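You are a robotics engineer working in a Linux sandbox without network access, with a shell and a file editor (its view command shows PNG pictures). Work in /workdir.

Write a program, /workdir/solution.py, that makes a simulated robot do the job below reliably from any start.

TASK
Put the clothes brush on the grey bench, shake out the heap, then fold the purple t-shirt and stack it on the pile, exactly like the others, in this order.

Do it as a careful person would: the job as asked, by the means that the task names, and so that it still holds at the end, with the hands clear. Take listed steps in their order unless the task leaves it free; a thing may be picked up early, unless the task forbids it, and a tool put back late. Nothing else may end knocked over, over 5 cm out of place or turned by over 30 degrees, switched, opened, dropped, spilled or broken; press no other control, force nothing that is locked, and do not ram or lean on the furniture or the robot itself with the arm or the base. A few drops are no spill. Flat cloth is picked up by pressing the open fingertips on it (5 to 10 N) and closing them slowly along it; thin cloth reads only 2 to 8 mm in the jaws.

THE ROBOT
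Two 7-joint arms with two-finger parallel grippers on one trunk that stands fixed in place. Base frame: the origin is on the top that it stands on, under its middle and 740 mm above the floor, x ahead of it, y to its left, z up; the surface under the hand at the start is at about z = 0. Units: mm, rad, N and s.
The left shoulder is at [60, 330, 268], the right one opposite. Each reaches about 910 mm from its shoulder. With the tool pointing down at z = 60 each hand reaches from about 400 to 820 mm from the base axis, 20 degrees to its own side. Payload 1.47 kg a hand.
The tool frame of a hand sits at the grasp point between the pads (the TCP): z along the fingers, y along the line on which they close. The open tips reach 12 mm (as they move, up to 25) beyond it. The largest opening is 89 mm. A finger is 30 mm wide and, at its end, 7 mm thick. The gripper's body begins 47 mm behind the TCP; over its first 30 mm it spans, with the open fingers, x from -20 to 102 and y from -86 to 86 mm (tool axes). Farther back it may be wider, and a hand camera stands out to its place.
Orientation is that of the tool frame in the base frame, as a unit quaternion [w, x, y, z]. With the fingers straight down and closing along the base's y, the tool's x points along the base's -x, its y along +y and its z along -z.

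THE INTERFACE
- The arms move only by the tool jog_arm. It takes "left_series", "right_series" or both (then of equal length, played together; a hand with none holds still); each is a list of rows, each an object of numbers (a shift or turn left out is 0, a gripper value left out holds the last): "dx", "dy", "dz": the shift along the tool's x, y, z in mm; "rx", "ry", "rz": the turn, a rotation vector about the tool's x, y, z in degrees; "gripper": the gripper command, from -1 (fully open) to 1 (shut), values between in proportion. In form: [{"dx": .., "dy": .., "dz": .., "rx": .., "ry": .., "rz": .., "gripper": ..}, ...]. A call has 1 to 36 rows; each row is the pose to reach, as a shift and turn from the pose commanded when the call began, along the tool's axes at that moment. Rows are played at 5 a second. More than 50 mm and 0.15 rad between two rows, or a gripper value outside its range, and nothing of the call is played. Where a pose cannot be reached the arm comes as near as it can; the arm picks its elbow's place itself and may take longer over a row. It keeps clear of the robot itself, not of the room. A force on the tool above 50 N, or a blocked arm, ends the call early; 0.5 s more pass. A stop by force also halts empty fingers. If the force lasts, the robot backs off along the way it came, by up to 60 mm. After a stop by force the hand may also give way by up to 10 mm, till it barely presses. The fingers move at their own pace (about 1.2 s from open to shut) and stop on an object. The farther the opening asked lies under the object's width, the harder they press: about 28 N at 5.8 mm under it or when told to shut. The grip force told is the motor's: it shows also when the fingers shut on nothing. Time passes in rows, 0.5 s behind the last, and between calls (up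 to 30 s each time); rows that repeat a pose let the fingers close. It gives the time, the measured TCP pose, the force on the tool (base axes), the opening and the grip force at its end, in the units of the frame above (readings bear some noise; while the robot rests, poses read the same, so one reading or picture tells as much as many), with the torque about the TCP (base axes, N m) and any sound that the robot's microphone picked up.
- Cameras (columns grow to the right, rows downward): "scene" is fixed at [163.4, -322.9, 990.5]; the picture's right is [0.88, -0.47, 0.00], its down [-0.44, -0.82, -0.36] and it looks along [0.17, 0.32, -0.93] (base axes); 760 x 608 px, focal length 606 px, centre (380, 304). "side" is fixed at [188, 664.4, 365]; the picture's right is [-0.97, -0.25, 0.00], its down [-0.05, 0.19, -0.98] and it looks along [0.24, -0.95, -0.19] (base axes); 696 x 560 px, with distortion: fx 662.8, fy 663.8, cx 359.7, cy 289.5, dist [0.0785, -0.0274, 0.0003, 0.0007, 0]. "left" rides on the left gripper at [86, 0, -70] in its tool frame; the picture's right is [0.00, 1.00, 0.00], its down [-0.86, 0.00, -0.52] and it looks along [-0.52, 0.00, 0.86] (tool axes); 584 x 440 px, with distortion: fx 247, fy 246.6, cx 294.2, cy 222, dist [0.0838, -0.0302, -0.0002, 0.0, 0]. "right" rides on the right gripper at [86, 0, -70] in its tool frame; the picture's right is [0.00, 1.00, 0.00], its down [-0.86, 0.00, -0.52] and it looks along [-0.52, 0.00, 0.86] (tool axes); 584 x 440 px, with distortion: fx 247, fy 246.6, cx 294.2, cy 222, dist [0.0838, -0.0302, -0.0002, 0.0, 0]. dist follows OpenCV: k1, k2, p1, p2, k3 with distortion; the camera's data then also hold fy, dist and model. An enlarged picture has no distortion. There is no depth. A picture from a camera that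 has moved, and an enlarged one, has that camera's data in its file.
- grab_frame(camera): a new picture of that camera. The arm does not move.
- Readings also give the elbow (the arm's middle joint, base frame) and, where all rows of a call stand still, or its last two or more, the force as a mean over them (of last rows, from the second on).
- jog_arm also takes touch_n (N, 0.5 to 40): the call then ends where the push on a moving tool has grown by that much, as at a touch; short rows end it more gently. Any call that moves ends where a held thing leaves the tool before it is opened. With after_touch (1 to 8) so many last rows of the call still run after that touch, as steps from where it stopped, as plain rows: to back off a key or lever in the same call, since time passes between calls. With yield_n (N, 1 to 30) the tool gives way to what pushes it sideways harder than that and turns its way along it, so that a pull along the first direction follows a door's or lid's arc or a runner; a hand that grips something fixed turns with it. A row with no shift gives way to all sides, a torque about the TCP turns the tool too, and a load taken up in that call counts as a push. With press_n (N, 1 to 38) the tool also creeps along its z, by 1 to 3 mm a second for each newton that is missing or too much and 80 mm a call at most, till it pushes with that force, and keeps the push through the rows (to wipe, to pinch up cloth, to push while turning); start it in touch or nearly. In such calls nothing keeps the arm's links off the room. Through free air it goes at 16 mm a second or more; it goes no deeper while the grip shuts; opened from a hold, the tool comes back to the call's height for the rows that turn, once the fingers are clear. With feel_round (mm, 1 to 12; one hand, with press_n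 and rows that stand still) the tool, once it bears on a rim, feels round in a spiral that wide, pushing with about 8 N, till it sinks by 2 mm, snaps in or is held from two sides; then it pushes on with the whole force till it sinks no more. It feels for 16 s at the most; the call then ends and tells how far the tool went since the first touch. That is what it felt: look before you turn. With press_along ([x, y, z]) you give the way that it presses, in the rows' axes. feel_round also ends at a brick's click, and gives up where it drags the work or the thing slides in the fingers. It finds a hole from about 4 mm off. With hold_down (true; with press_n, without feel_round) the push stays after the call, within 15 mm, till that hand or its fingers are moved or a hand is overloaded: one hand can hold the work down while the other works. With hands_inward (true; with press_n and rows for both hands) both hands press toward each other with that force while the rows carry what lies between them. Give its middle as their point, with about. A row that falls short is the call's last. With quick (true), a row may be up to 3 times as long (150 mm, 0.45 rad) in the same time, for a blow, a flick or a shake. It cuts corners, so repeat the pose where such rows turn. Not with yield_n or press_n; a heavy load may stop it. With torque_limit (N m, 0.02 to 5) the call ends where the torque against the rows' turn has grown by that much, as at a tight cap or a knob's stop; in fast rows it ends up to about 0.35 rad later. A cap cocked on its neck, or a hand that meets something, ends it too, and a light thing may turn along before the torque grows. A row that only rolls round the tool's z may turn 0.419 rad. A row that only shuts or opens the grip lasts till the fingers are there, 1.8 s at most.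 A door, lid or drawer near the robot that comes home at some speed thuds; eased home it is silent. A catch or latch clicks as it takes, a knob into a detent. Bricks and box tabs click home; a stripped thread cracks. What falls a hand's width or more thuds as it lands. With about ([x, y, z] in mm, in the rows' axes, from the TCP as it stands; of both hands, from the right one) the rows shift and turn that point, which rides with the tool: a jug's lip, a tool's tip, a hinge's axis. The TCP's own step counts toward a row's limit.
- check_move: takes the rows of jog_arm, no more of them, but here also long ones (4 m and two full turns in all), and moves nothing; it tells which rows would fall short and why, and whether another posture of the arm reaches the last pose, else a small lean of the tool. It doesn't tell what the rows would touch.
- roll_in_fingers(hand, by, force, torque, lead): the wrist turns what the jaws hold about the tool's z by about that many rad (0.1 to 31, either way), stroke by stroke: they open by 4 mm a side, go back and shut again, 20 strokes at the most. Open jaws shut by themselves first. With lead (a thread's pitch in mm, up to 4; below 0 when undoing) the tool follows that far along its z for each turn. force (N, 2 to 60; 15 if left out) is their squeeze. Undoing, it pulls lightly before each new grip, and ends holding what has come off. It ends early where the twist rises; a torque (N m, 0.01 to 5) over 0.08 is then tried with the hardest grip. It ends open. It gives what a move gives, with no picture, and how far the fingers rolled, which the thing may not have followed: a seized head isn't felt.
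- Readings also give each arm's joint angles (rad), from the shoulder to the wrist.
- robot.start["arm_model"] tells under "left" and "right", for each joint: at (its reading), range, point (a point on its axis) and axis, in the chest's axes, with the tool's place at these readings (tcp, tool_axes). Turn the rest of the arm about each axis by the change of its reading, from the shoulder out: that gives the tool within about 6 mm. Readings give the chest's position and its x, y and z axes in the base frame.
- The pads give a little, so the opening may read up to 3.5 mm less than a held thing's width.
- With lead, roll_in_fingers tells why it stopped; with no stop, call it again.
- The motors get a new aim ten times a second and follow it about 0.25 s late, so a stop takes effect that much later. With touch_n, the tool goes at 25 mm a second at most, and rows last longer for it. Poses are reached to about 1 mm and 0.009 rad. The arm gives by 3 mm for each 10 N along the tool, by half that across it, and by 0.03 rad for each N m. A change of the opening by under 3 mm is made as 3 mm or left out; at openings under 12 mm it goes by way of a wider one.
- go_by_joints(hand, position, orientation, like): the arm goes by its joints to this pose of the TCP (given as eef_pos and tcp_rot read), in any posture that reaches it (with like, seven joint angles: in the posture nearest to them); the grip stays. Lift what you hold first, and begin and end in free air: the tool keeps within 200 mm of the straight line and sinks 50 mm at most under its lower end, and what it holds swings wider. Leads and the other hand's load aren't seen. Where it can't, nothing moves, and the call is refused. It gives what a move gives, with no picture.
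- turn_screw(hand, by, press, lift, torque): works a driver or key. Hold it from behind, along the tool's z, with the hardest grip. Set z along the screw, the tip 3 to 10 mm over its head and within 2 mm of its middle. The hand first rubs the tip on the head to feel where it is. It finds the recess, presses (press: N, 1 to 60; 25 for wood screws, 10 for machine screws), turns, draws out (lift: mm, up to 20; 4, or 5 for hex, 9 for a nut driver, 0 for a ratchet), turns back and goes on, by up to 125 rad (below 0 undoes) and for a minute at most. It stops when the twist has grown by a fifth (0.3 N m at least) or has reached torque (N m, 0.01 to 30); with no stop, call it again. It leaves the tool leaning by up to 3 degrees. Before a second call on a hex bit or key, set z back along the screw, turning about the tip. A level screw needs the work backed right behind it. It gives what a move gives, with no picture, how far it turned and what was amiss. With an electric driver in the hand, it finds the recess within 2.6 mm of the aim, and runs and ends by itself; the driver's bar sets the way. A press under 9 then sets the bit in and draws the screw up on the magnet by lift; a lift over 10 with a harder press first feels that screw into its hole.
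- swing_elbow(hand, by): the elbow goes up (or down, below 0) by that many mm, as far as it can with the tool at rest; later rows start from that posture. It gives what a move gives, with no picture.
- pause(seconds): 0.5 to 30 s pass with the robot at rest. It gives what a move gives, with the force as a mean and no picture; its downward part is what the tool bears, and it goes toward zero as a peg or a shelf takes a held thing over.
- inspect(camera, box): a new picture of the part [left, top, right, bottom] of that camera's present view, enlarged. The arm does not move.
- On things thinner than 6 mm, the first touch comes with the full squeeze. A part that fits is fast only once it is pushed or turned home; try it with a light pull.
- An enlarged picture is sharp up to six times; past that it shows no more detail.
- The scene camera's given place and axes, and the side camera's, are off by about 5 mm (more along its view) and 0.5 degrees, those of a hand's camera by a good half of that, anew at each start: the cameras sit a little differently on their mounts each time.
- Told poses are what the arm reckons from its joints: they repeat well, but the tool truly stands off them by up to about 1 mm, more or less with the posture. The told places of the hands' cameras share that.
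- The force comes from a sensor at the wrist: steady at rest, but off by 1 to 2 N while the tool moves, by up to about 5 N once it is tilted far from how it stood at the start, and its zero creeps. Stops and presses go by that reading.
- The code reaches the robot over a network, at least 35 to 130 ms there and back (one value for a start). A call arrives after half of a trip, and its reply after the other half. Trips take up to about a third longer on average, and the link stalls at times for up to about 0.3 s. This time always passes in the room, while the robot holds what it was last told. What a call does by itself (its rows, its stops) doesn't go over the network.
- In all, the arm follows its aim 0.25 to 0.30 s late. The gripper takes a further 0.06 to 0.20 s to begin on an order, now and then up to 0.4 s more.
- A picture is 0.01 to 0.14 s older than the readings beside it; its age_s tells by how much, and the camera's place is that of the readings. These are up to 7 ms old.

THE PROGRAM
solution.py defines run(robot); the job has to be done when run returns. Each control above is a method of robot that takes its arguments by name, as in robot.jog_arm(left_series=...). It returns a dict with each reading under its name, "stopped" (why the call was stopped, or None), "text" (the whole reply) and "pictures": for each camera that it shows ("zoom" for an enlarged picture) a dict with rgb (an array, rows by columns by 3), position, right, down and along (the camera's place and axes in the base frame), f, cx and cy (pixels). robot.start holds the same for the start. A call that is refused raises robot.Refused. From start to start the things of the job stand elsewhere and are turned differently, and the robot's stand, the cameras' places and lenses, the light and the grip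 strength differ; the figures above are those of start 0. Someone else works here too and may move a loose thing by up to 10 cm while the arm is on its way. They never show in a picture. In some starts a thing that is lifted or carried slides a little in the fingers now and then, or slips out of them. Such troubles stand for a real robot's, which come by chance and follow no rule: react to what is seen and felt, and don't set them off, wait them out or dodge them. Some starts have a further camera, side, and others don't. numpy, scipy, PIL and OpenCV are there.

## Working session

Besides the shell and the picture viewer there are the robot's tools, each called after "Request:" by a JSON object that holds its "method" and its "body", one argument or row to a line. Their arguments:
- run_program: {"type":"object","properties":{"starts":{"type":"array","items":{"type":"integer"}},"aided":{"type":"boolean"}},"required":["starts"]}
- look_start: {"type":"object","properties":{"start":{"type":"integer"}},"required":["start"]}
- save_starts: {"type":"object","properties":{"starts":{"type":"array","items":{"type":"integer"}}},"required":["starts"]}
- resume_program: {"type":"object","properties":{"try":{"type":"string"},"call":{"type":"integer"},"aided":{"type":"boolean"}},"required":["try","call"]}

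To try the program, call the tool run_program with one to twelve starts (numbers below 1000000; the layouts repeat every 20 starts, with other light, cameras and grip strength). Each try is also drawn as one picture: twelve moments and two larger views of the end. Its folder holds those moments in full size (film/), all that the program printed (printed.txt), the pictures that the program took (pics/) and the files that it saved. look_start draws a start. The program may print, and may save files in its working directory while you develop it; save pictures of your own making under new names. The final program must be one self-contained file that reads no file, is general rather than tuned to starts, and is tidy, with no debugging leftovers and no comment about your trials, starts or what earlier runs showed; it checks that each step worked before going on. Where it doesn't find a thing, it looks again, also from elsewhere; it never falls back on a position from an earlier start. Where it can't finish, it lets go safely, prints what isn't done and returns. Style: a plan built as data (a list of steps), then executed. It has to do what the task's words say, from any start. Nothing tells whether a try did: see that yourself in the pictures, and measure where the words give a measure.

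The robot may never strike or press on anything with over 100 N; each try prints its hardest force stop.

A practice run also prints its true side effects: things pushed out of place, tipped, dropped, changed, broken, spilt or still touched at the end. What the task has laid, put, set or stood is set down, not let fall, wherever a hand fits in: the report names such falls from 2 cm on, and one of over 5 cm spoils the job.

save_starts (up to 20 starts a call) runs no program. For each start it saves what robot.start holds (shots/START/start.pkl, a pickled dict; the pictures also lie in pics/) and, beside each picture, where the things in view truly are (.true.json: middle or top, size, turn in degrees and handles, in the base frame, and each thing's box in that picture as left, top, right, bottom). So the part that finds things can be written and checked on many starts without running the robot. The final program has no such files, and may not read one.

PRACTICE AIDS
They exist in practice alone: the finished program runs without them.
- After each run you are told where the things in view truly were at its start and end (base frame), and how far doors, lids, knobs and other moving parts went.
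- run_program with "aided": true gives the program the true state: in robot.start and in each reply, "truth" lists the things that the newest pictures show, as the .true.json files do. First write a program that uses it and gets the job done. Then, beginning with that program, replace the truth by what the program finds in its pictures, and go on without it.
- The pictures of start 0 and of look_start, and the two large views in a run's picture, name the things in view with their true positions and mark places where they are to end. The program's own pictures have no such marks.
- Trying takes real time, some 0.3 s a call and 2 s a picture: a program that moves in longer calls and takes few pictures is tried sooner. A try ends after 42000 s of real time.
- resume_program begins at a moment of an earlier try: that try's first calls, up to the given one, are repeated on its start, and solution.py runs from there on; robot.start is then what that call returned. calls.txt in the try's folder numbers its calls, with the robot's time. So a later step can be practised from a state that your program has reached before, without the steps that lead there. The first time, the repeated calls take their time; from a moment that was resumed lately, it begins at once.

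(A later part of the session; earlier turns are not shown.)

View /tmp/m.png

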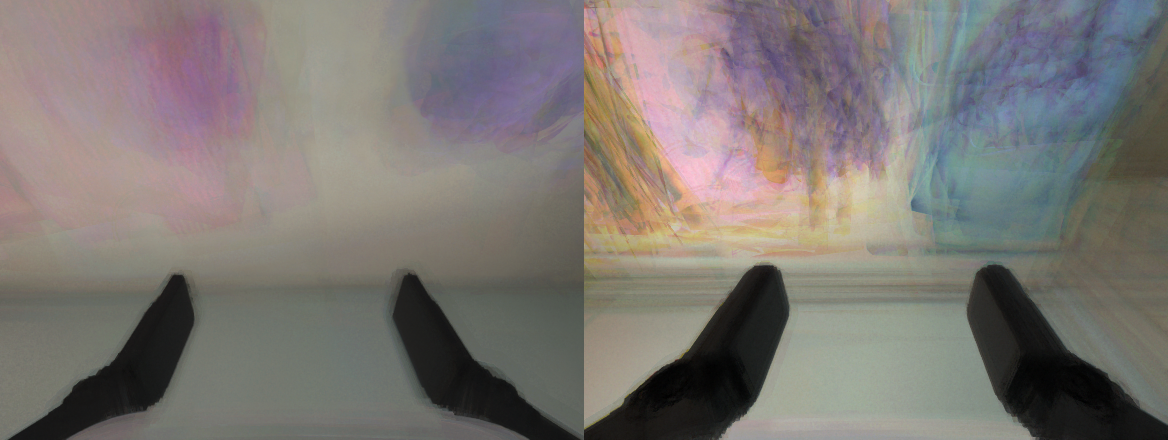

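```bash
cd /workdir; ls; ls dev sim runs | head -100; cat dev/lib0.py
```

```text
__pycache__
dev
pics
runs
shots
sim
solution.py
start0
tab.py
dev:
e1.py
e2.py
e3.py
e4.py
e5.py
geo.py
kin.py
lib0.py
mk.sh
mont.py

runs:
002_start4
003_start0
004_start0
004_start10
004_start3
004_start7
005_start0
005_start3
005_start4
006_start0
006_start1
006_start10
006_start13
006_start14
006_start15
006_start17
006_start18
006_start2
006_start3
006_start6
006_start7
007_start0
007_start12
007_start19
007_start7
008_start10
008_start15
008_start4
008_start9

sim:
cloth.py
jit.py
import time, math
import numpy as np
import cv2
from scipy.spatial.transform import Rotation as Rot

def unit(v):
    v = np.asarray(v, float); return v / np.linalg.norm(v)
def q2R(q): return Rot.from_quat([q[1], q[2], q[3], q[0]]).as_matrix()
def R2q(R):
    q = Rot.from_matrix(R).as_quat(); return [float(q[3]), float(q[0]), float(q[1]), float(q[2])]
def frame(z, x):
    z = unit(z); x = np.asarray(x, float); x = unit(x - z * (x @ z))
    return np.column_stack([x, np.cross(z, x), z])
def down(yaw=0.0):
    a = math.radians(yaw); return frame([0, 0, -1], [-math.cos(a), -math.sin(a), 0])

LOG = open('log.txt', 'w')
def log(*a):
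    print(*a, file=LOG, flush=True)
SG = {'left': 1, 'right': -1}
def other(h): return 'left' if h == 'right' else 'right'
def tool(heading, tilt=0.):
    a, t = math.radians(heading), math.radians(tilt); u = np.array([math.cos(a), math.sin(a), 0])
    return frame(u * math.sin(t) + [0, 0, -math.cos(t)], u * math.cos(t) + [0, 0, math.sin(t)])
def gap(mm): return float(np.clip(1 - 2 * mm / 89., -1, 1))

class Bot:
    def __init__(s, robot):
        s.r = robot; s.last = robot.start; s.t0 = time.time()
    def pos(s, h): return np.array(s.last[h + '_eef_pos'], float)
    def rot(s, h): return q2R(s.last[h + '_tcp_rot'])
    def log(s, tag):
        l = s.last
        log(f"[{time.time()-s.t0:.0f}s clk {l['clock']}] {tag} stop={l['stopped']}", *[f"| {h[0]} {l[h+'_eef_pos']} F{l[h+'_force']} gap {l[h+'_finger_gap']} g{l[h+'_grip_force']}" for h in ('left','right')])
    def play(s, paths, tag='', **kw):
        """paths: hand -> list of (pos, R, grip or None)"""
        n = len(next(iter(paths.values())))
        for i in range(0, n, 36):
            a = {}
            for h, path in paths.items():
                p0, R0 = s.pos(h), s.rot(h); rows = []
                for p, R, g in path[i:i+36]:
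                    d = R0.T @ (p - p0); r = np.degrees(Rot.from_matrix(R0.T @ R).as_rotvec())
                    row = dict(zip(('dx','dy','dz','rx','ry','rz'), map(float, [*d, *r])))
                    if g is not None: row['gripper'] = float(g)
                    rows.append(row)
                a[h + '_series'] = rows
            s.last = s.r.jog_arm(**a, **kw); s.log(tag)
            if s.last['stopped']: break
        return s.last
    def move(s, step=45., astep=0.13, tag='move', hold=0, grip=None, kw={}, **targets):
        n = 1; T = {}
        for h, t in targets.items():
            p, R = t if isinstance(t, tuple) else (t, None)
            p = s.pos(h) if p is None else np.array(p, float); R = s.rot(h) if R is None else R
            rv = Rot.from_matrix(s.rot(h).T @ R).as_rotvec()
            n = max(n, math.ceil(np.linalg.norm(p - s.pos(h)) / step), math.ceil(np.linalg.norm(rv) / astep))
            T[h] = (p, rv)
        paths = {h: [(s.pos(h) + (p - s.pos(h)) * min(1, i / n), s.rot(h) @ Rot.from_rotvec(rv * min(1, i / n)).as_matrix(), grip) for i in range(1, n + 1 + hold)] for h, (p, rv) in T.items()}
        return s.play(paths, tag, **kw)
    def grip(s, g, *hands, n=1, **kw):
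        return s.play({h: [(s.pos(h), s.rot(h), g)] * n for h in hands}, 'grip', **kw)
    def pic(s, cam):
        t = time.time(); r = s.r.grab_frame(camera=cam)
        log(f'pic {cam}', *[(t['own_corners'], t['neck'], t['lies_open']) for t in r.get('truth', []) if 'purple' in t['name']])
        return r['pictures'][cam]
```

```bash
cd /workdir; cat sim/cloth.py; cat dev/kin.py dev/geo.py; cat dev/e5.py
```

```text
import numpy as np, cv2
from scipy.spatial import Delaunay
from jit import build
TH = 2.6; DT = 0.001; MAXC = 60000
def sort(n:'i', O:'i*', LO:'v*'):
    for i in range(1, n):
        k = O[i]; j = i; x = LO[k].w
        while j > 0:
            if LO[O[j - 1]].w <= x: break
            O[j] = O[j - 1]; j -= 1
        O[j] = k
def tri_bary(p:'v', a:'v', b:'v', c:'v') -> 'v':
    e = b - a; f = c - a; q = p - a
    ee = dot(e, e); ef = dot(e, f); ff = dot(f, f); d = 1. / (ee * ff - ef * ef + 1e-6)
    u = (ff * dot(q, e) - ef * dot(q, f)) * d; v = (ee * dot(q, f) - ef * dot(q, e)) * d
    return vec(1. - u - v, u, v)
def add(m:'i', a:'i', b:'i', c:'i', d:'i', w:'v', X:'v*', V:'v*', CI:'i*', CW:'v*', CN:'v*', look:'f') -> 'i':
    r = X[a] * w.x + X[b] * w.y + X[c] * w.z + X[d] * w.w; l = sqrt(dot(r, r)) + 1e-6; r = r / l
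    vn = dot(r, V[a] * w.x + V[b] * w.y + V[c] * w.z + V[d] * w.w)
    if l + min(vn, 0.) * look > TH + 0.9 or m >= MAXC: return m
    CI[4 * m] = a; CI[4 * m + 1] = b; CI[4 * m + 2] = c; CI[4 * m + 3] = d; CW[m] = w; CN[m] = r
    return m + 1
def detect(n:'i', ne:'i', nt:'i', X:'v*', V:'v*', E:'i*', T:'i*', O1:'i*', O2:'i*', LO:'v*', HI:'v*', SL:'v*', SH:'v*', CI:'i*', CW:'v*', CN:'v*', look:'f') -> 'i':
    ax = vec(.45, .7, .55); g = TH * .5 + .45; m = 0
    for i in range(n):
        p = vec(X[i].x, X[i].y, X[i].z, dot(X[i], ax)); q = p + vec(V[i].x, V[i].y, V[i].z, dot(V[i], ax)) * look
        LO[i] = min(p, q) - g; HI[i] = max(p, q) + g
    for i in range(nt):
        LO[n + i] = min(LO[T[3 * i]], LO[T[3 * i + 1]], LO[T[3 * i + 2]]); HI[n + i] = max(HI[T[3 * i]], HI[T[3 * i + 1]], HI[T[3 * i + 2]])
    for i in range(ne):
        LO[n + nt + i] = min(LO[E[2 * i]], LO[E[2 * i + 1]]); HI[n + nt + i] = max(HI[E[2 * i]], HI[E[2 * i + 1]])
    sort(n + nt, O1, LO); sort(ne, O2, LO)
    for i in range(n + nt):
        SL[i] = LO[O1[i]]; SH[i] = HI[O1[i]]
    for i in range(n + nt):
        lo = SL[i]; hi = SH[i]; s = O1[i]
        for j in range(i + 1, n + nt):
            if SL[j].w > hi.w: break
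            o = max(SL[j] - hi, lo - SH[j])
            if max(o.x, o.y, o.z) > 0. or (s < n) == (O1[j] < n): continue
            v = min(s, O1[j]); t = 3 * (max(s, O1[j]) - n); a = T[t]; b = T[t + 1]; c = T[t + 2]
            if v == a or v == b or v == c: continue
            w = tri_bary(X[v], X[a], X[b], X[c])
            if min(w.x, w.y, w.z) < -.12: continue
            w = max(w, 0.); w = w / (w.x + w.y + w.z)
            m = add(m, v, a, b, c, vec(1., -w.x, -w.y, -w.z), X, V, CI, CW, CN, look)
    for i in range(ne):
        SL[i] = LO[O2[i]]; SH[i] = HI[O2[i]]
    for i in range(ne):
        lo = SL[i]; hi = SH[i]; a = E[2 * (O2[i] - n - nt)]; b = E[2 * (O2[i] - n - nt) + 1]; e = X[b] - X[a]; ee = dot(e, e)
        for j in range(i + 1, ne):
            if SL[j].w > hi.w: break
            o = max(SL[j] - hi, lo - SH[j])
            if max(o.x, o.y, o.z) > 0.: continue
            c = E[2 * (O2[j] - n - nt)]; d = E[2 * (O2[j] - n - nt) + 1]
            if a == c or a == d or b == c or b == d: continue
            f = X[d] - X[c]; q = X[a] - X[c]; ef = dot(e, f); ff = dot(f, f); det = ee * ff - ef * ef
            if det < .01 * ee * ff: continue
            u = (ef * dot(f, q) - ff * dot(e, q)) / det; k = (ee * dot(f, q) - ef * dot(e, q)) / det
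            if u < .05 or u > .95 or k < .05 or k > .95: continue
            m = add(m, a, b, c, d, vec(1. - u, u, k - 1., -k), X, V, CI, CW, CN, look)
    return m
def touch(p:'v', old:'v', nrm:'v', depth:'f', mu:'f') -> 'v':
    if depth <= 0.: return p
    d = p - old; d = d - nrm * dot(d, nrm)
    return p + nrm * depth - d * min(1., mu * depth / (sqrt(dot(d, d)) + 1e-9))
def step(ns:'i', n:'i', ne:'i', nb:'i', m:'i', X:'v*', V:'v*', P:'v*', W:'f*', N:'v*', E:'i*', EL:'f*', B:'i*', BK:'v*', CI:'i*', CW:'v*', CN:'v*', F:'v*', no:'i', OB:'v*', wall:'f', left:'f', mu:'f', muc:'f'):
    for s in range(ns):
        for i in range(nb):
            a = B[4 * i]; b = B[4 * i + 1]; c = B[4 * i + 2]; d = B[4 * i + 3]; k = BK[i]
            r = X[a] * k.x + X[b] * k.y + X[c] * k.z + X[d] * k.w + (V[a] * k.x + V[b] * k.y + V[c] * k.z + V[d] * k.w) * .01
            V[a] -= r * (k.x * W[a]); V[b] -= r * (k.y * W[b]); V[c] -= r * (k.z * W[c]); V[d] -= r * (k.w * W[d])
        for i in range(n):
            vn = dot(V[i], N[i])
            V[i] += (vec(0., 0., -9810.) - V[i] * .7 - N[i] * (vn * (1.5 + abs(vn) * .003))) * (DT * W[i])
            P[i] = X[i] + V[i] * DT
        for it in range(2):
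            for j in range(ne):
                i = j if it == 0 else ne - 1 - j
                a = E[2 * i]; b = E[2 * i + 1]; r = P[b] - P[a]; w = W[a] + W[b]
                c1 = 1. - EL[i] / (sqrt(dot(r, r)) + 1e-6)
                r = r * (c1 * (1. if c1 > 0. else .03) / (w + 1e-6))
                P[a] += r * W[a]; P[b] -= r * W[b]
                if w == 1.:
                    F[a] += r; F[b] -= r
        for i in range(m):
            a = CI[4 * i]; b = CI[4 * i + 1]; c = CI[4 * i + 2]; d = CI[4 * i + 3]; k = CW[i]
            r = P[a] * k.x + P[b] * k.y + P[c] * k.z + P[d] * k.w; depth = min(TH - dot(r, CN[i]), 1.5) * .25
            if depth <= 0.: continue
            kw = k * vec(W[a], W[b], W[c], W[d]); w = dot(kw, k) + kw.w * k.w
            if w < .15: continue
            r = (touch(r, X[a] * k.x + X[b] * k.y + X[c] * k.z + X[d] * k.w, CN[i], depth, muc) - r) / w
            P[a] += r * kw.x; P[b] += r * kw.y; P[c] += r * kw.z; P[d] += r * kw.w
        for i in range(n):
            p = P[i]; x = X[i]
            if W[i] > 0.:
                if p.y < left and p.z > -30.: p = touch(p, x, vec(0., 0., 1.), 1.3 - p.z, mu)
                p = touch(p, x, vec(-1., 0., 0.), p.x + 2. - wall, mu)
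                for j in range(no):
                    o = OB[2 * j]; h = OB[2 * j + 1]; r = p - o
                    if p.z > h.z + 2. or r.x * r.x + r.y * r.y > (h.x + h.y + h.w + 2.) * (h.x + h.y + h.w + 2.): continue
                    ux = vec(sqrt(1. - o.w * o.w), o.w, 0.); uy = vec(-o.w, ux.x, 0.)
                    r = r - ux * max(-h.x, min(h.x, dot(r, ux))) - uy * max(-h.y, min(h.y, dot(r, uy))) - vec(0., 0., min(p.z, h.z - h.w))
                    r = vec(r.x, r.y, r.z); l = sqrt(dot(r, r)) + 1e-6
                    p = touch(p, x, r / l, min(h.w + 1.3 - l, 1.), mu * 1.3)
                V[i] = (p - x) / DT
            X[i] = p
def normals(n:'i', nt:'i', X:'v*', T:'i*', N:'v*'):
    for i in range(n): N[i] = vec(0., 0., 0.)
    for i in range(nt):
        a = T[3 * i]; b = T[3 * i + 1]; c = T[3 * i + 2]; r = cross(X[b] - X[a], X[c] - X[a])
        N[a] += r; N[b] += r; N[c] += r
    for i in range(n): N[i] = N[i] / (sqrt(dot(N[i], N[i])) + 1e-6)
def raster(nt:'i', T:'i*', S:'v*', A:'v*', w:'i', h:'i', Z:'f*', OUT:'v*'):
    for i in range(nt):
        a = S[T[3 * i]]; b = S[T[3 * i + 1]]; c = S[T[3 * i + 2]]; lo = min(a, b, c); hi = max(a, b, c)
        det = (b.x - a.x) * (c.y - a.y) - (b.y - a.y) * (c.x - a.x)
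        if lo.z < 20. or abs(det) < 1e-4: continue
        for y in range(max(0, floor(lo.y)), min(h, floor(hi.y) + 2)):
            for x in range(max(0, floor(lo.x)), min(w, floor(hi.x) + 2)):
                u = ((x - a.x) * (c.y - a.y) - (y - a.y) * (c.x - a.x)) / det; v = ((b.x - a.x) * (y - a.y) - (b.y - a.y) * (x - a.x)) / det
                z = a.z + u * (b.z - a.z) + v * (c.z - a.z)
                if u >= 0. and v >= 0. and u + v <= 1. and z < Z[y * w + x]:
                    q = A[T[3 * i]] * (1. - u - v) + A[T[3 * i + 1]] * u + A[T[3 * i + 2]] * v
                    Z[y * w + x] = z; OUT[y * w + x] = vec(q.x, q.y, q.z, det)
K = build(sort, tri_bary, add, detect, touch, step, normals, raster)
HALF = np.array([(0, -5), (72, -17), (90, 2), (203, 44), (367, 154), (285, 276), (243, 255), (240, 652)], float)
POLY = np.vstack([HALF, HALF[:0:-1] * [-1, 1]])
def f4(a): o = np.zeros((len(a), 4), 'f4'); o[:, :a.shape[1]] = a; return o
class Cloth:
    def __init__(s, h=19., c=16., mu=.5, muc=.55):
        pts = []
        for a, b in zip(POLY, np.roll(POLY, -1, 0)):
            k = max(1, round(np.linalg.norm(b - a) / h)); pts += [a + (b - a) * i / k for i in range(k)]
        pg = POLY.astype('f4')
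        for j, y in enumerate(np.arange(0, 652, h * .866)):
            pts += [(x, y) for x in (np.arange(-30, 31) + .5 * (j % 2)) * h if cv2.pointPolygonTest(pg, (float(x), float(y)), True) > h * .55]
        U = np.array(pts); T = Delaunay(U).simplices
        T = T[[cv2.pointPolygonTest(pg, tuple(map(float, U[t].mean(0))), True) > 1 for t in T]]
        cr = lambda a, b: a[..., 0] * b[..., 1] - a[..., 1] * b[..., 0]
        fl = cr(U[T[:, 1]] - U[T[:, 0]], U[T[:, 2]] - U[T[:, 0]]) < 0; T[fl] = T[fl][:, ::-1]
        ed = {}
        for t in T:
            for i in range(3): ed.setdefault(tuple(sorted((t[i], t[i - 1]))), []).append(t[i - 2])
        s.U, s.T, s.E = U, np.ascontiguousarray(T, 'i4'), np.array(list(ed), 'i4'); n = s.n = len(U)
        s.E = np.ascontiguousarray(s.E[np.random.RandomState(0).permutation(len(s.E))])
        s.EL = np.linalg.norm(U[s.E[:, 0]] - U[s.E[:, 1]], axis=1).astype('f4'); s.area = cv2.contourArea(pg)
        B, BK = [], []
        for (a, b), o in ed.items():
            if len(o) == 2:
                e = U[b] - U[a]; l = np.linalg.norm(e); t = [(U[k] - U[a]) @ e / l / l for k in o]; hh = [abs(cr(e, U[k] - U[a])) / l for k in o]
                k = np.array([-(1 - t[0]) / hh[0] - (1 - t[1]) / hh[1], -t[0] / hh[0] - t[1] / hh[1], 1 / hh[0], 1 / hh[1]])
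                B.append([a, b, *o]); BK.append(k * np.sqrt(9810 * c ** 3 * 2 * l / sum(hh) / (s.area / n) * DT))
        s.B, s.BK = np.array(B, 'i4'), np.array(BK, 'f4'); s.mu, s.muc = mu, muc
        s.X = f4(U); s.X[:, 2] = 2; s.V, s.P, s.N, s.F = (np.zeros((n, 4), 'f4') for _ in range(4)); s.W = np.ones(n, 'f4')
        nt, ne = len(T), len(s.E); s.O1 = np.arange(n + nt, dtype='i4'); s.O2 = np.arange(n + nt, n + nt + ne, dtype='i4')
        s.LO, s.HI, s.SL, s.SH = (np.zeros((n + nt + ne, 4), 'f4') for _ in range(4))
        s.CI = np.zeros(4 * MAXC, 'i4'); s.CW, s.CN = np.zeros((MAXC, 4), 'f4'), np.zeros((MAXC, 4), 'f4')
        s.OB = np.zeros((0, 4), 'f4'); s.wall = s.left = 1e5
    def advance(s, ms):
        s.F[:] = 0; K['normals'](s.n, len(s.T), s.X, s.T, s.N)
        k = 5 if np.abs(s.V).max() > 250 else 10
        for _ in range(ms // k):
            s.m = K['detect'](s.n, len(s.E), len(s.T), s.X, s.V, s.E, s.T, s.O1, s.O2, s.LO, s.HI, s.SL, s.SH, s.CI, s.CW, s.CN, k * DT)
            K['step'](k, s.n, len(s.E), len(s.B), s.m, s.X, s.V, s.P, s.W, s.N, s.E, s.EL, s.B, s.BK, s.CI, s.CW, s.CN, s.F, len(s.OB) // 2, s.OB, s.wall, s.left, s.mu, s.muc)
        s.F *= .15 / s.n * 1e-3 / DT ** 2 / ms
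    def view(s, axes=(0, 1, 2), box=(-500, 500, -500, 500), res=2.):
        w, h = int((box[1] - box[0]) / res), int((box[3] - box[2]) / res); X = s.X
        S = f4(np.c_[(X[:, axes[0]] - box[0]) / res, (box[3] - X[:, axes[1]]) / res, 5000 - X[:, axes[2]]]); Z = np.full((h, w), 1e4, 'f4'); O = np.zeros((h, w, 4), 'f4')
        K['raster'](len(s.T), s.T, S, f4(np.c_[s.U, np.abs(s.N[:, axes[2]])]), w, h, Z, O)
        im = np.where((O[..., 3:] > 0), [200, 120, 150], [120, 120, 220]) * (.4 + .6 * O[..., 2:3]) * (1 - .15 * ((O[..., :1] // 48 + O[..., 1:2] // 48) % 2))
        im[cv2.dilate(-Z, np.ones((2, 2))) + Z > 2] *= .4; im[Z > 9e3] = 200; return im.astype('u1')
if __name__ == '__main__':
    import time
    c = Cloth(); print(c.n, len(c.E)); c.X[:, 1] -= 300; ims = []
    def go(ids, d, T):
        t = time.time(); c.W[:] = 1; c.W[ids] = 0; c.V[ids, :3] = np.array(d) / T
        for _ in range(int(T * 50)): c.advance(20)
        print('%.2f s/s' % ((time.time() - t) / T), c.m, c.F[ids].sum(0).round(2), np.abs(c.V).max(), c.X[:, 2].min(), c.X[:, 2].max())
        ims.append(np.vstack([c.view(res=4), c.view((1, 2, 0), (-500, 500, -50, 950), 4)]))
    near = lambda p: np.nonzero(np.linalg.norm(c.U - p, axis=1) < 20)[0]
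    go(near([60, 300]), [0, 0, 600], 2); go(near([60, 300]), [0, 0, -500], 2); go([], [0, 0, 0], 1)
    go(near([235, 645]), [0, 0, 900], 3); go(near([235, 645]), [0, 0, 0], 1); go(near([235, 645]), [0, -700, -880], 4); go([], [0, 0, 0], 1)
    cv2.imwrite('/tmp/m.png', np.hstack(ims))
class Arm:
    def __init__(s, model, chest):
        s.at = np.array(model['at']); s.range = np.array(model['range'])
        s.pt = np.array(model['point']) + chest; s.ax = np.array([unit(a) for a in model['axis']])
        s.tcp = np.array(model['tcp']) + chest
        s.R0 = Rot.from_matrix(np.array(model['tool_axes']).T).as_matrix()
    def fk(s, q):
        R, t = np.eye(3), np.zeros(3); P = np.empty((7, 3)); A = np.empty((7, 3))
        M = Rot.from_rotvec(s.ax * (np.asarray(q) - s.at)[:, None]).as_matrix()
        for i in range(7):
            P[i] = R @ s.pt[i] + t; A[i] = R @ s.ax[i]
            R = R @ M[i]; t = P[i] - R @ s.pt[i]
        return R @ s.tcp + t, R @ s.R0, P, A
    def ik(s, p, R, q, n=30):
        q = np.array(q, float)
        for _ in range(n):
            c, C, P, A = s.fk(q)
            e = np.r_[(p - c) / 300., Rot.from_matrix(R @ C.T).as_rotvec()]
            if np.abs(e).max() < 1e-3: break
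            J = np.vstack([np.cross(A, c - P).T / 300., A.T])
            d = J.T @ np.linalg.solve(J @ J.T + 1e-3 * np.eye(6), e)
            q = np.clip(q + d * min(1, .3 / np.abs(d).max()), s.range[:, 0], s.range[:, 1])
        return q, np.abs(e).max()
import json,glob,pickle,numpy as np,cv2
def truth(s):
    T={}
    for f in glob.glob(f'/workdir/shots/{s}/pics/*.true.json'):
        for t in json.load(open(f))['things']: T[t['name']]=t
    return T
def start(s): return pickle.load(open(f'/workdir/shots/{s}/start.pkl','rb'))
def loadpic(path):
    p=json.load(open(path.replace('.png','.json'))); p={k:(np.array(v) if isinstance(v,list) else v) for k,v in p.items()}
    p['rgb']=cv2.imread(path)[:,:,::-1].copy(); return p
def rays(p,uv):
    uv=np.asarray(uv,float).reshape(-1,2)
    K=np.array([[p['f'],0,p['cx']],[0,p.get('fy',p['f']),p['cy']],[0,0,1.]])
    n=cv2.undistortPoints(uv[:,None],K,np.array(p.get('dist',np.zeros(5)),float))[:,0]
    return n[:,:1]*p['right']+n[:,1:]*p['down']+p['along']
def proj(p,X):
    d=np.asarray(X,float)-p['position']; z=d@p['along']; x=d@p['right']/z; y=d@p['down']/z
    if 'dist' in p:
        k1,k2,p1,p2,_=p['dist']; r2=np.minimum(x*x+y*y,2.6); g=1+k1*r2+k2*r2*r2
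        x,y=x*g+2*p1*x*y+p2*(r2+2*x*x),y*g+p1*(r2+2*y*y)+2*p2*x*y
    return np.stack([x*p['f']+p['cx'],y*p.get('fy',p['f'])+p['cy']],-1)
def ortho(p,z=0,x=(-150,800),y=(-1000,900),res=2.):
    X,Y=np.meshgrid(np.arange(x[1],x[0],-res),np.arange(y[1],y[0],-res),indexing='ij')
    uv=proj(p,np.stack([X,Y,np.full_like(X,z)],-1)).astype(np.float32)
    return cv2.remap(p['rgb'],uv[...,0],uv[...,1],cv2.INTER_LINEAR)
import re
def thing(r, name): return [t for t in r['truth'] if name in t['name']][0]
def radial(h, p): return math.degrees(math.atan2(p[1] - SG[h] * 330, p[0] - 60))
def need_tilt(h, p, reach=625):
    r = math.hypot(p[0] - 60, p[1] - SG[h] * 330)
    for t in range(0, 91, 3):
        a = math.radians(t)
        if math.hypot(r - 247 * math.sin(a) - 76 * math.cos(a), p[2] - 268 + 247 * math.cos(a) - 76 * math.sin(a)) < reach: return t
    return 75
def pose(h, p, heading, tilt=None):
    t = need_tilt(h, p) if tilt is None else tilt; r = radial(h, p)
    return np.array(p, float), tool(r, t) @ tool(r).T @ tool(heading)
def run(robot):
    b = Bot(robot); S = robot.start
    log('wall', time.time())
    for h in ('left', 'right'):
        b.last = robot.go_by_joints(hand=h, position=[380., SG[h] * 330., 400.], orientation=R2q(tool(0, 20)), like=[0, -0.2, 0, 1.9, 0, 1.4, 0]); b.log('joints')
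    b.move(left=([380, 330, 400], tool(0, 40)), right=([380, -330, 400], tool(0, 40)))
    T = {t['name']: t for r in (S, robot.grab_frame(camera='left'), robot.grab_frame(camera='right')) for t in r['truth']}
    b.move(left=([380, 330, 350], tool(0)), right=([380, -330, 350], tool(0)))
    def check(tag, **paths):
        a = {}
        for h, path in paths.items():
            p0, R0 = b.pos(h), b.rot(h)
            a[h + '_series'] = [dict(zip(('dx','dy','dz','rx','ry','rz'), map(float, [*(R0.T @ (p - p0)), *np.degrees(Rot.from_matrix(R0.T @ R).as_rotvec())]))) for p, R in path]
        t = time.time()
        try: x = robot.check_move(**a)['text']
        except Exception as e: x = 'ERR ' + str(e)
        log(tag, '%.1fs' % (time.time() - t), x.replace('would fall short', '').replace('no clear posture reaches the last pose from here', 'ncp')[:330])
    pl = T['folded pink t-shirt']; c = np.array(pl['centre'][:2]); yaw = pl['yaw'] + 90; yaw = (yaw + 90) % 180 - 90
    u = np.array([math.cos(math.radians(yaw)), math.sin(math.radians(yaw))]); v = np.array([-u[1], u[0]])
    log('pile', c, yaw)
    for off in ((0, 0), (20, 60), (30, 120), (40, 200)):
        for hl, hr in ((0, 0), (-90, 0), (-90, 90)):
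            P = {h: [pose(h, [400, c[1] + 400 + SG[h] * 125, 420], hd)] + [pose(h, [*(c + off + SG[h] * 125 * v + s * u), z], yaw + hd) for s, z in ((170, 400), (60, 290), (-60, 170), (-120, 110), (-165, 70))] for h, hd in (('left', hl), ('right', hr))}
            check(f'T1 {off} {hl} {hr}', **P)
    if abs(c[1] + 523) < 3:
        for y in range(-400, 501, 100):
            for hd in (0, -60 if y < 330 else 60):
                check(f'L y{y} hd{hd} x=400-15i', left=[pose('left', [400 - 15 * i, y, 25], hd) for i in range(1, 21)], right=[pose('right', [350, -650, 330], -45)] * 20)
    if abs(c[1] + 88) < 3:
        for y in (-100, 50, 200, 300, 390, 470):
            for near in ('left', 'right'):
                for hn, hf in ((0, 0), (90, 90), (90, 0), (0, 90)):
                    far = other(near); sg = lambda h: 1 if y > SG[h] * 330 else -1
                    check(f'NF y{y} near={near} {hn} {hf} xn=400-25i', **{near: [pose(near, [400 - 25 * i, y, 25], hn * sg(near)) for i in range(1, 10)], far: [pose(far, [656 - 25 * i, y, 25], hf * sg(far)) for i in range(1, 10)]})
    log('wall', time.time())
```

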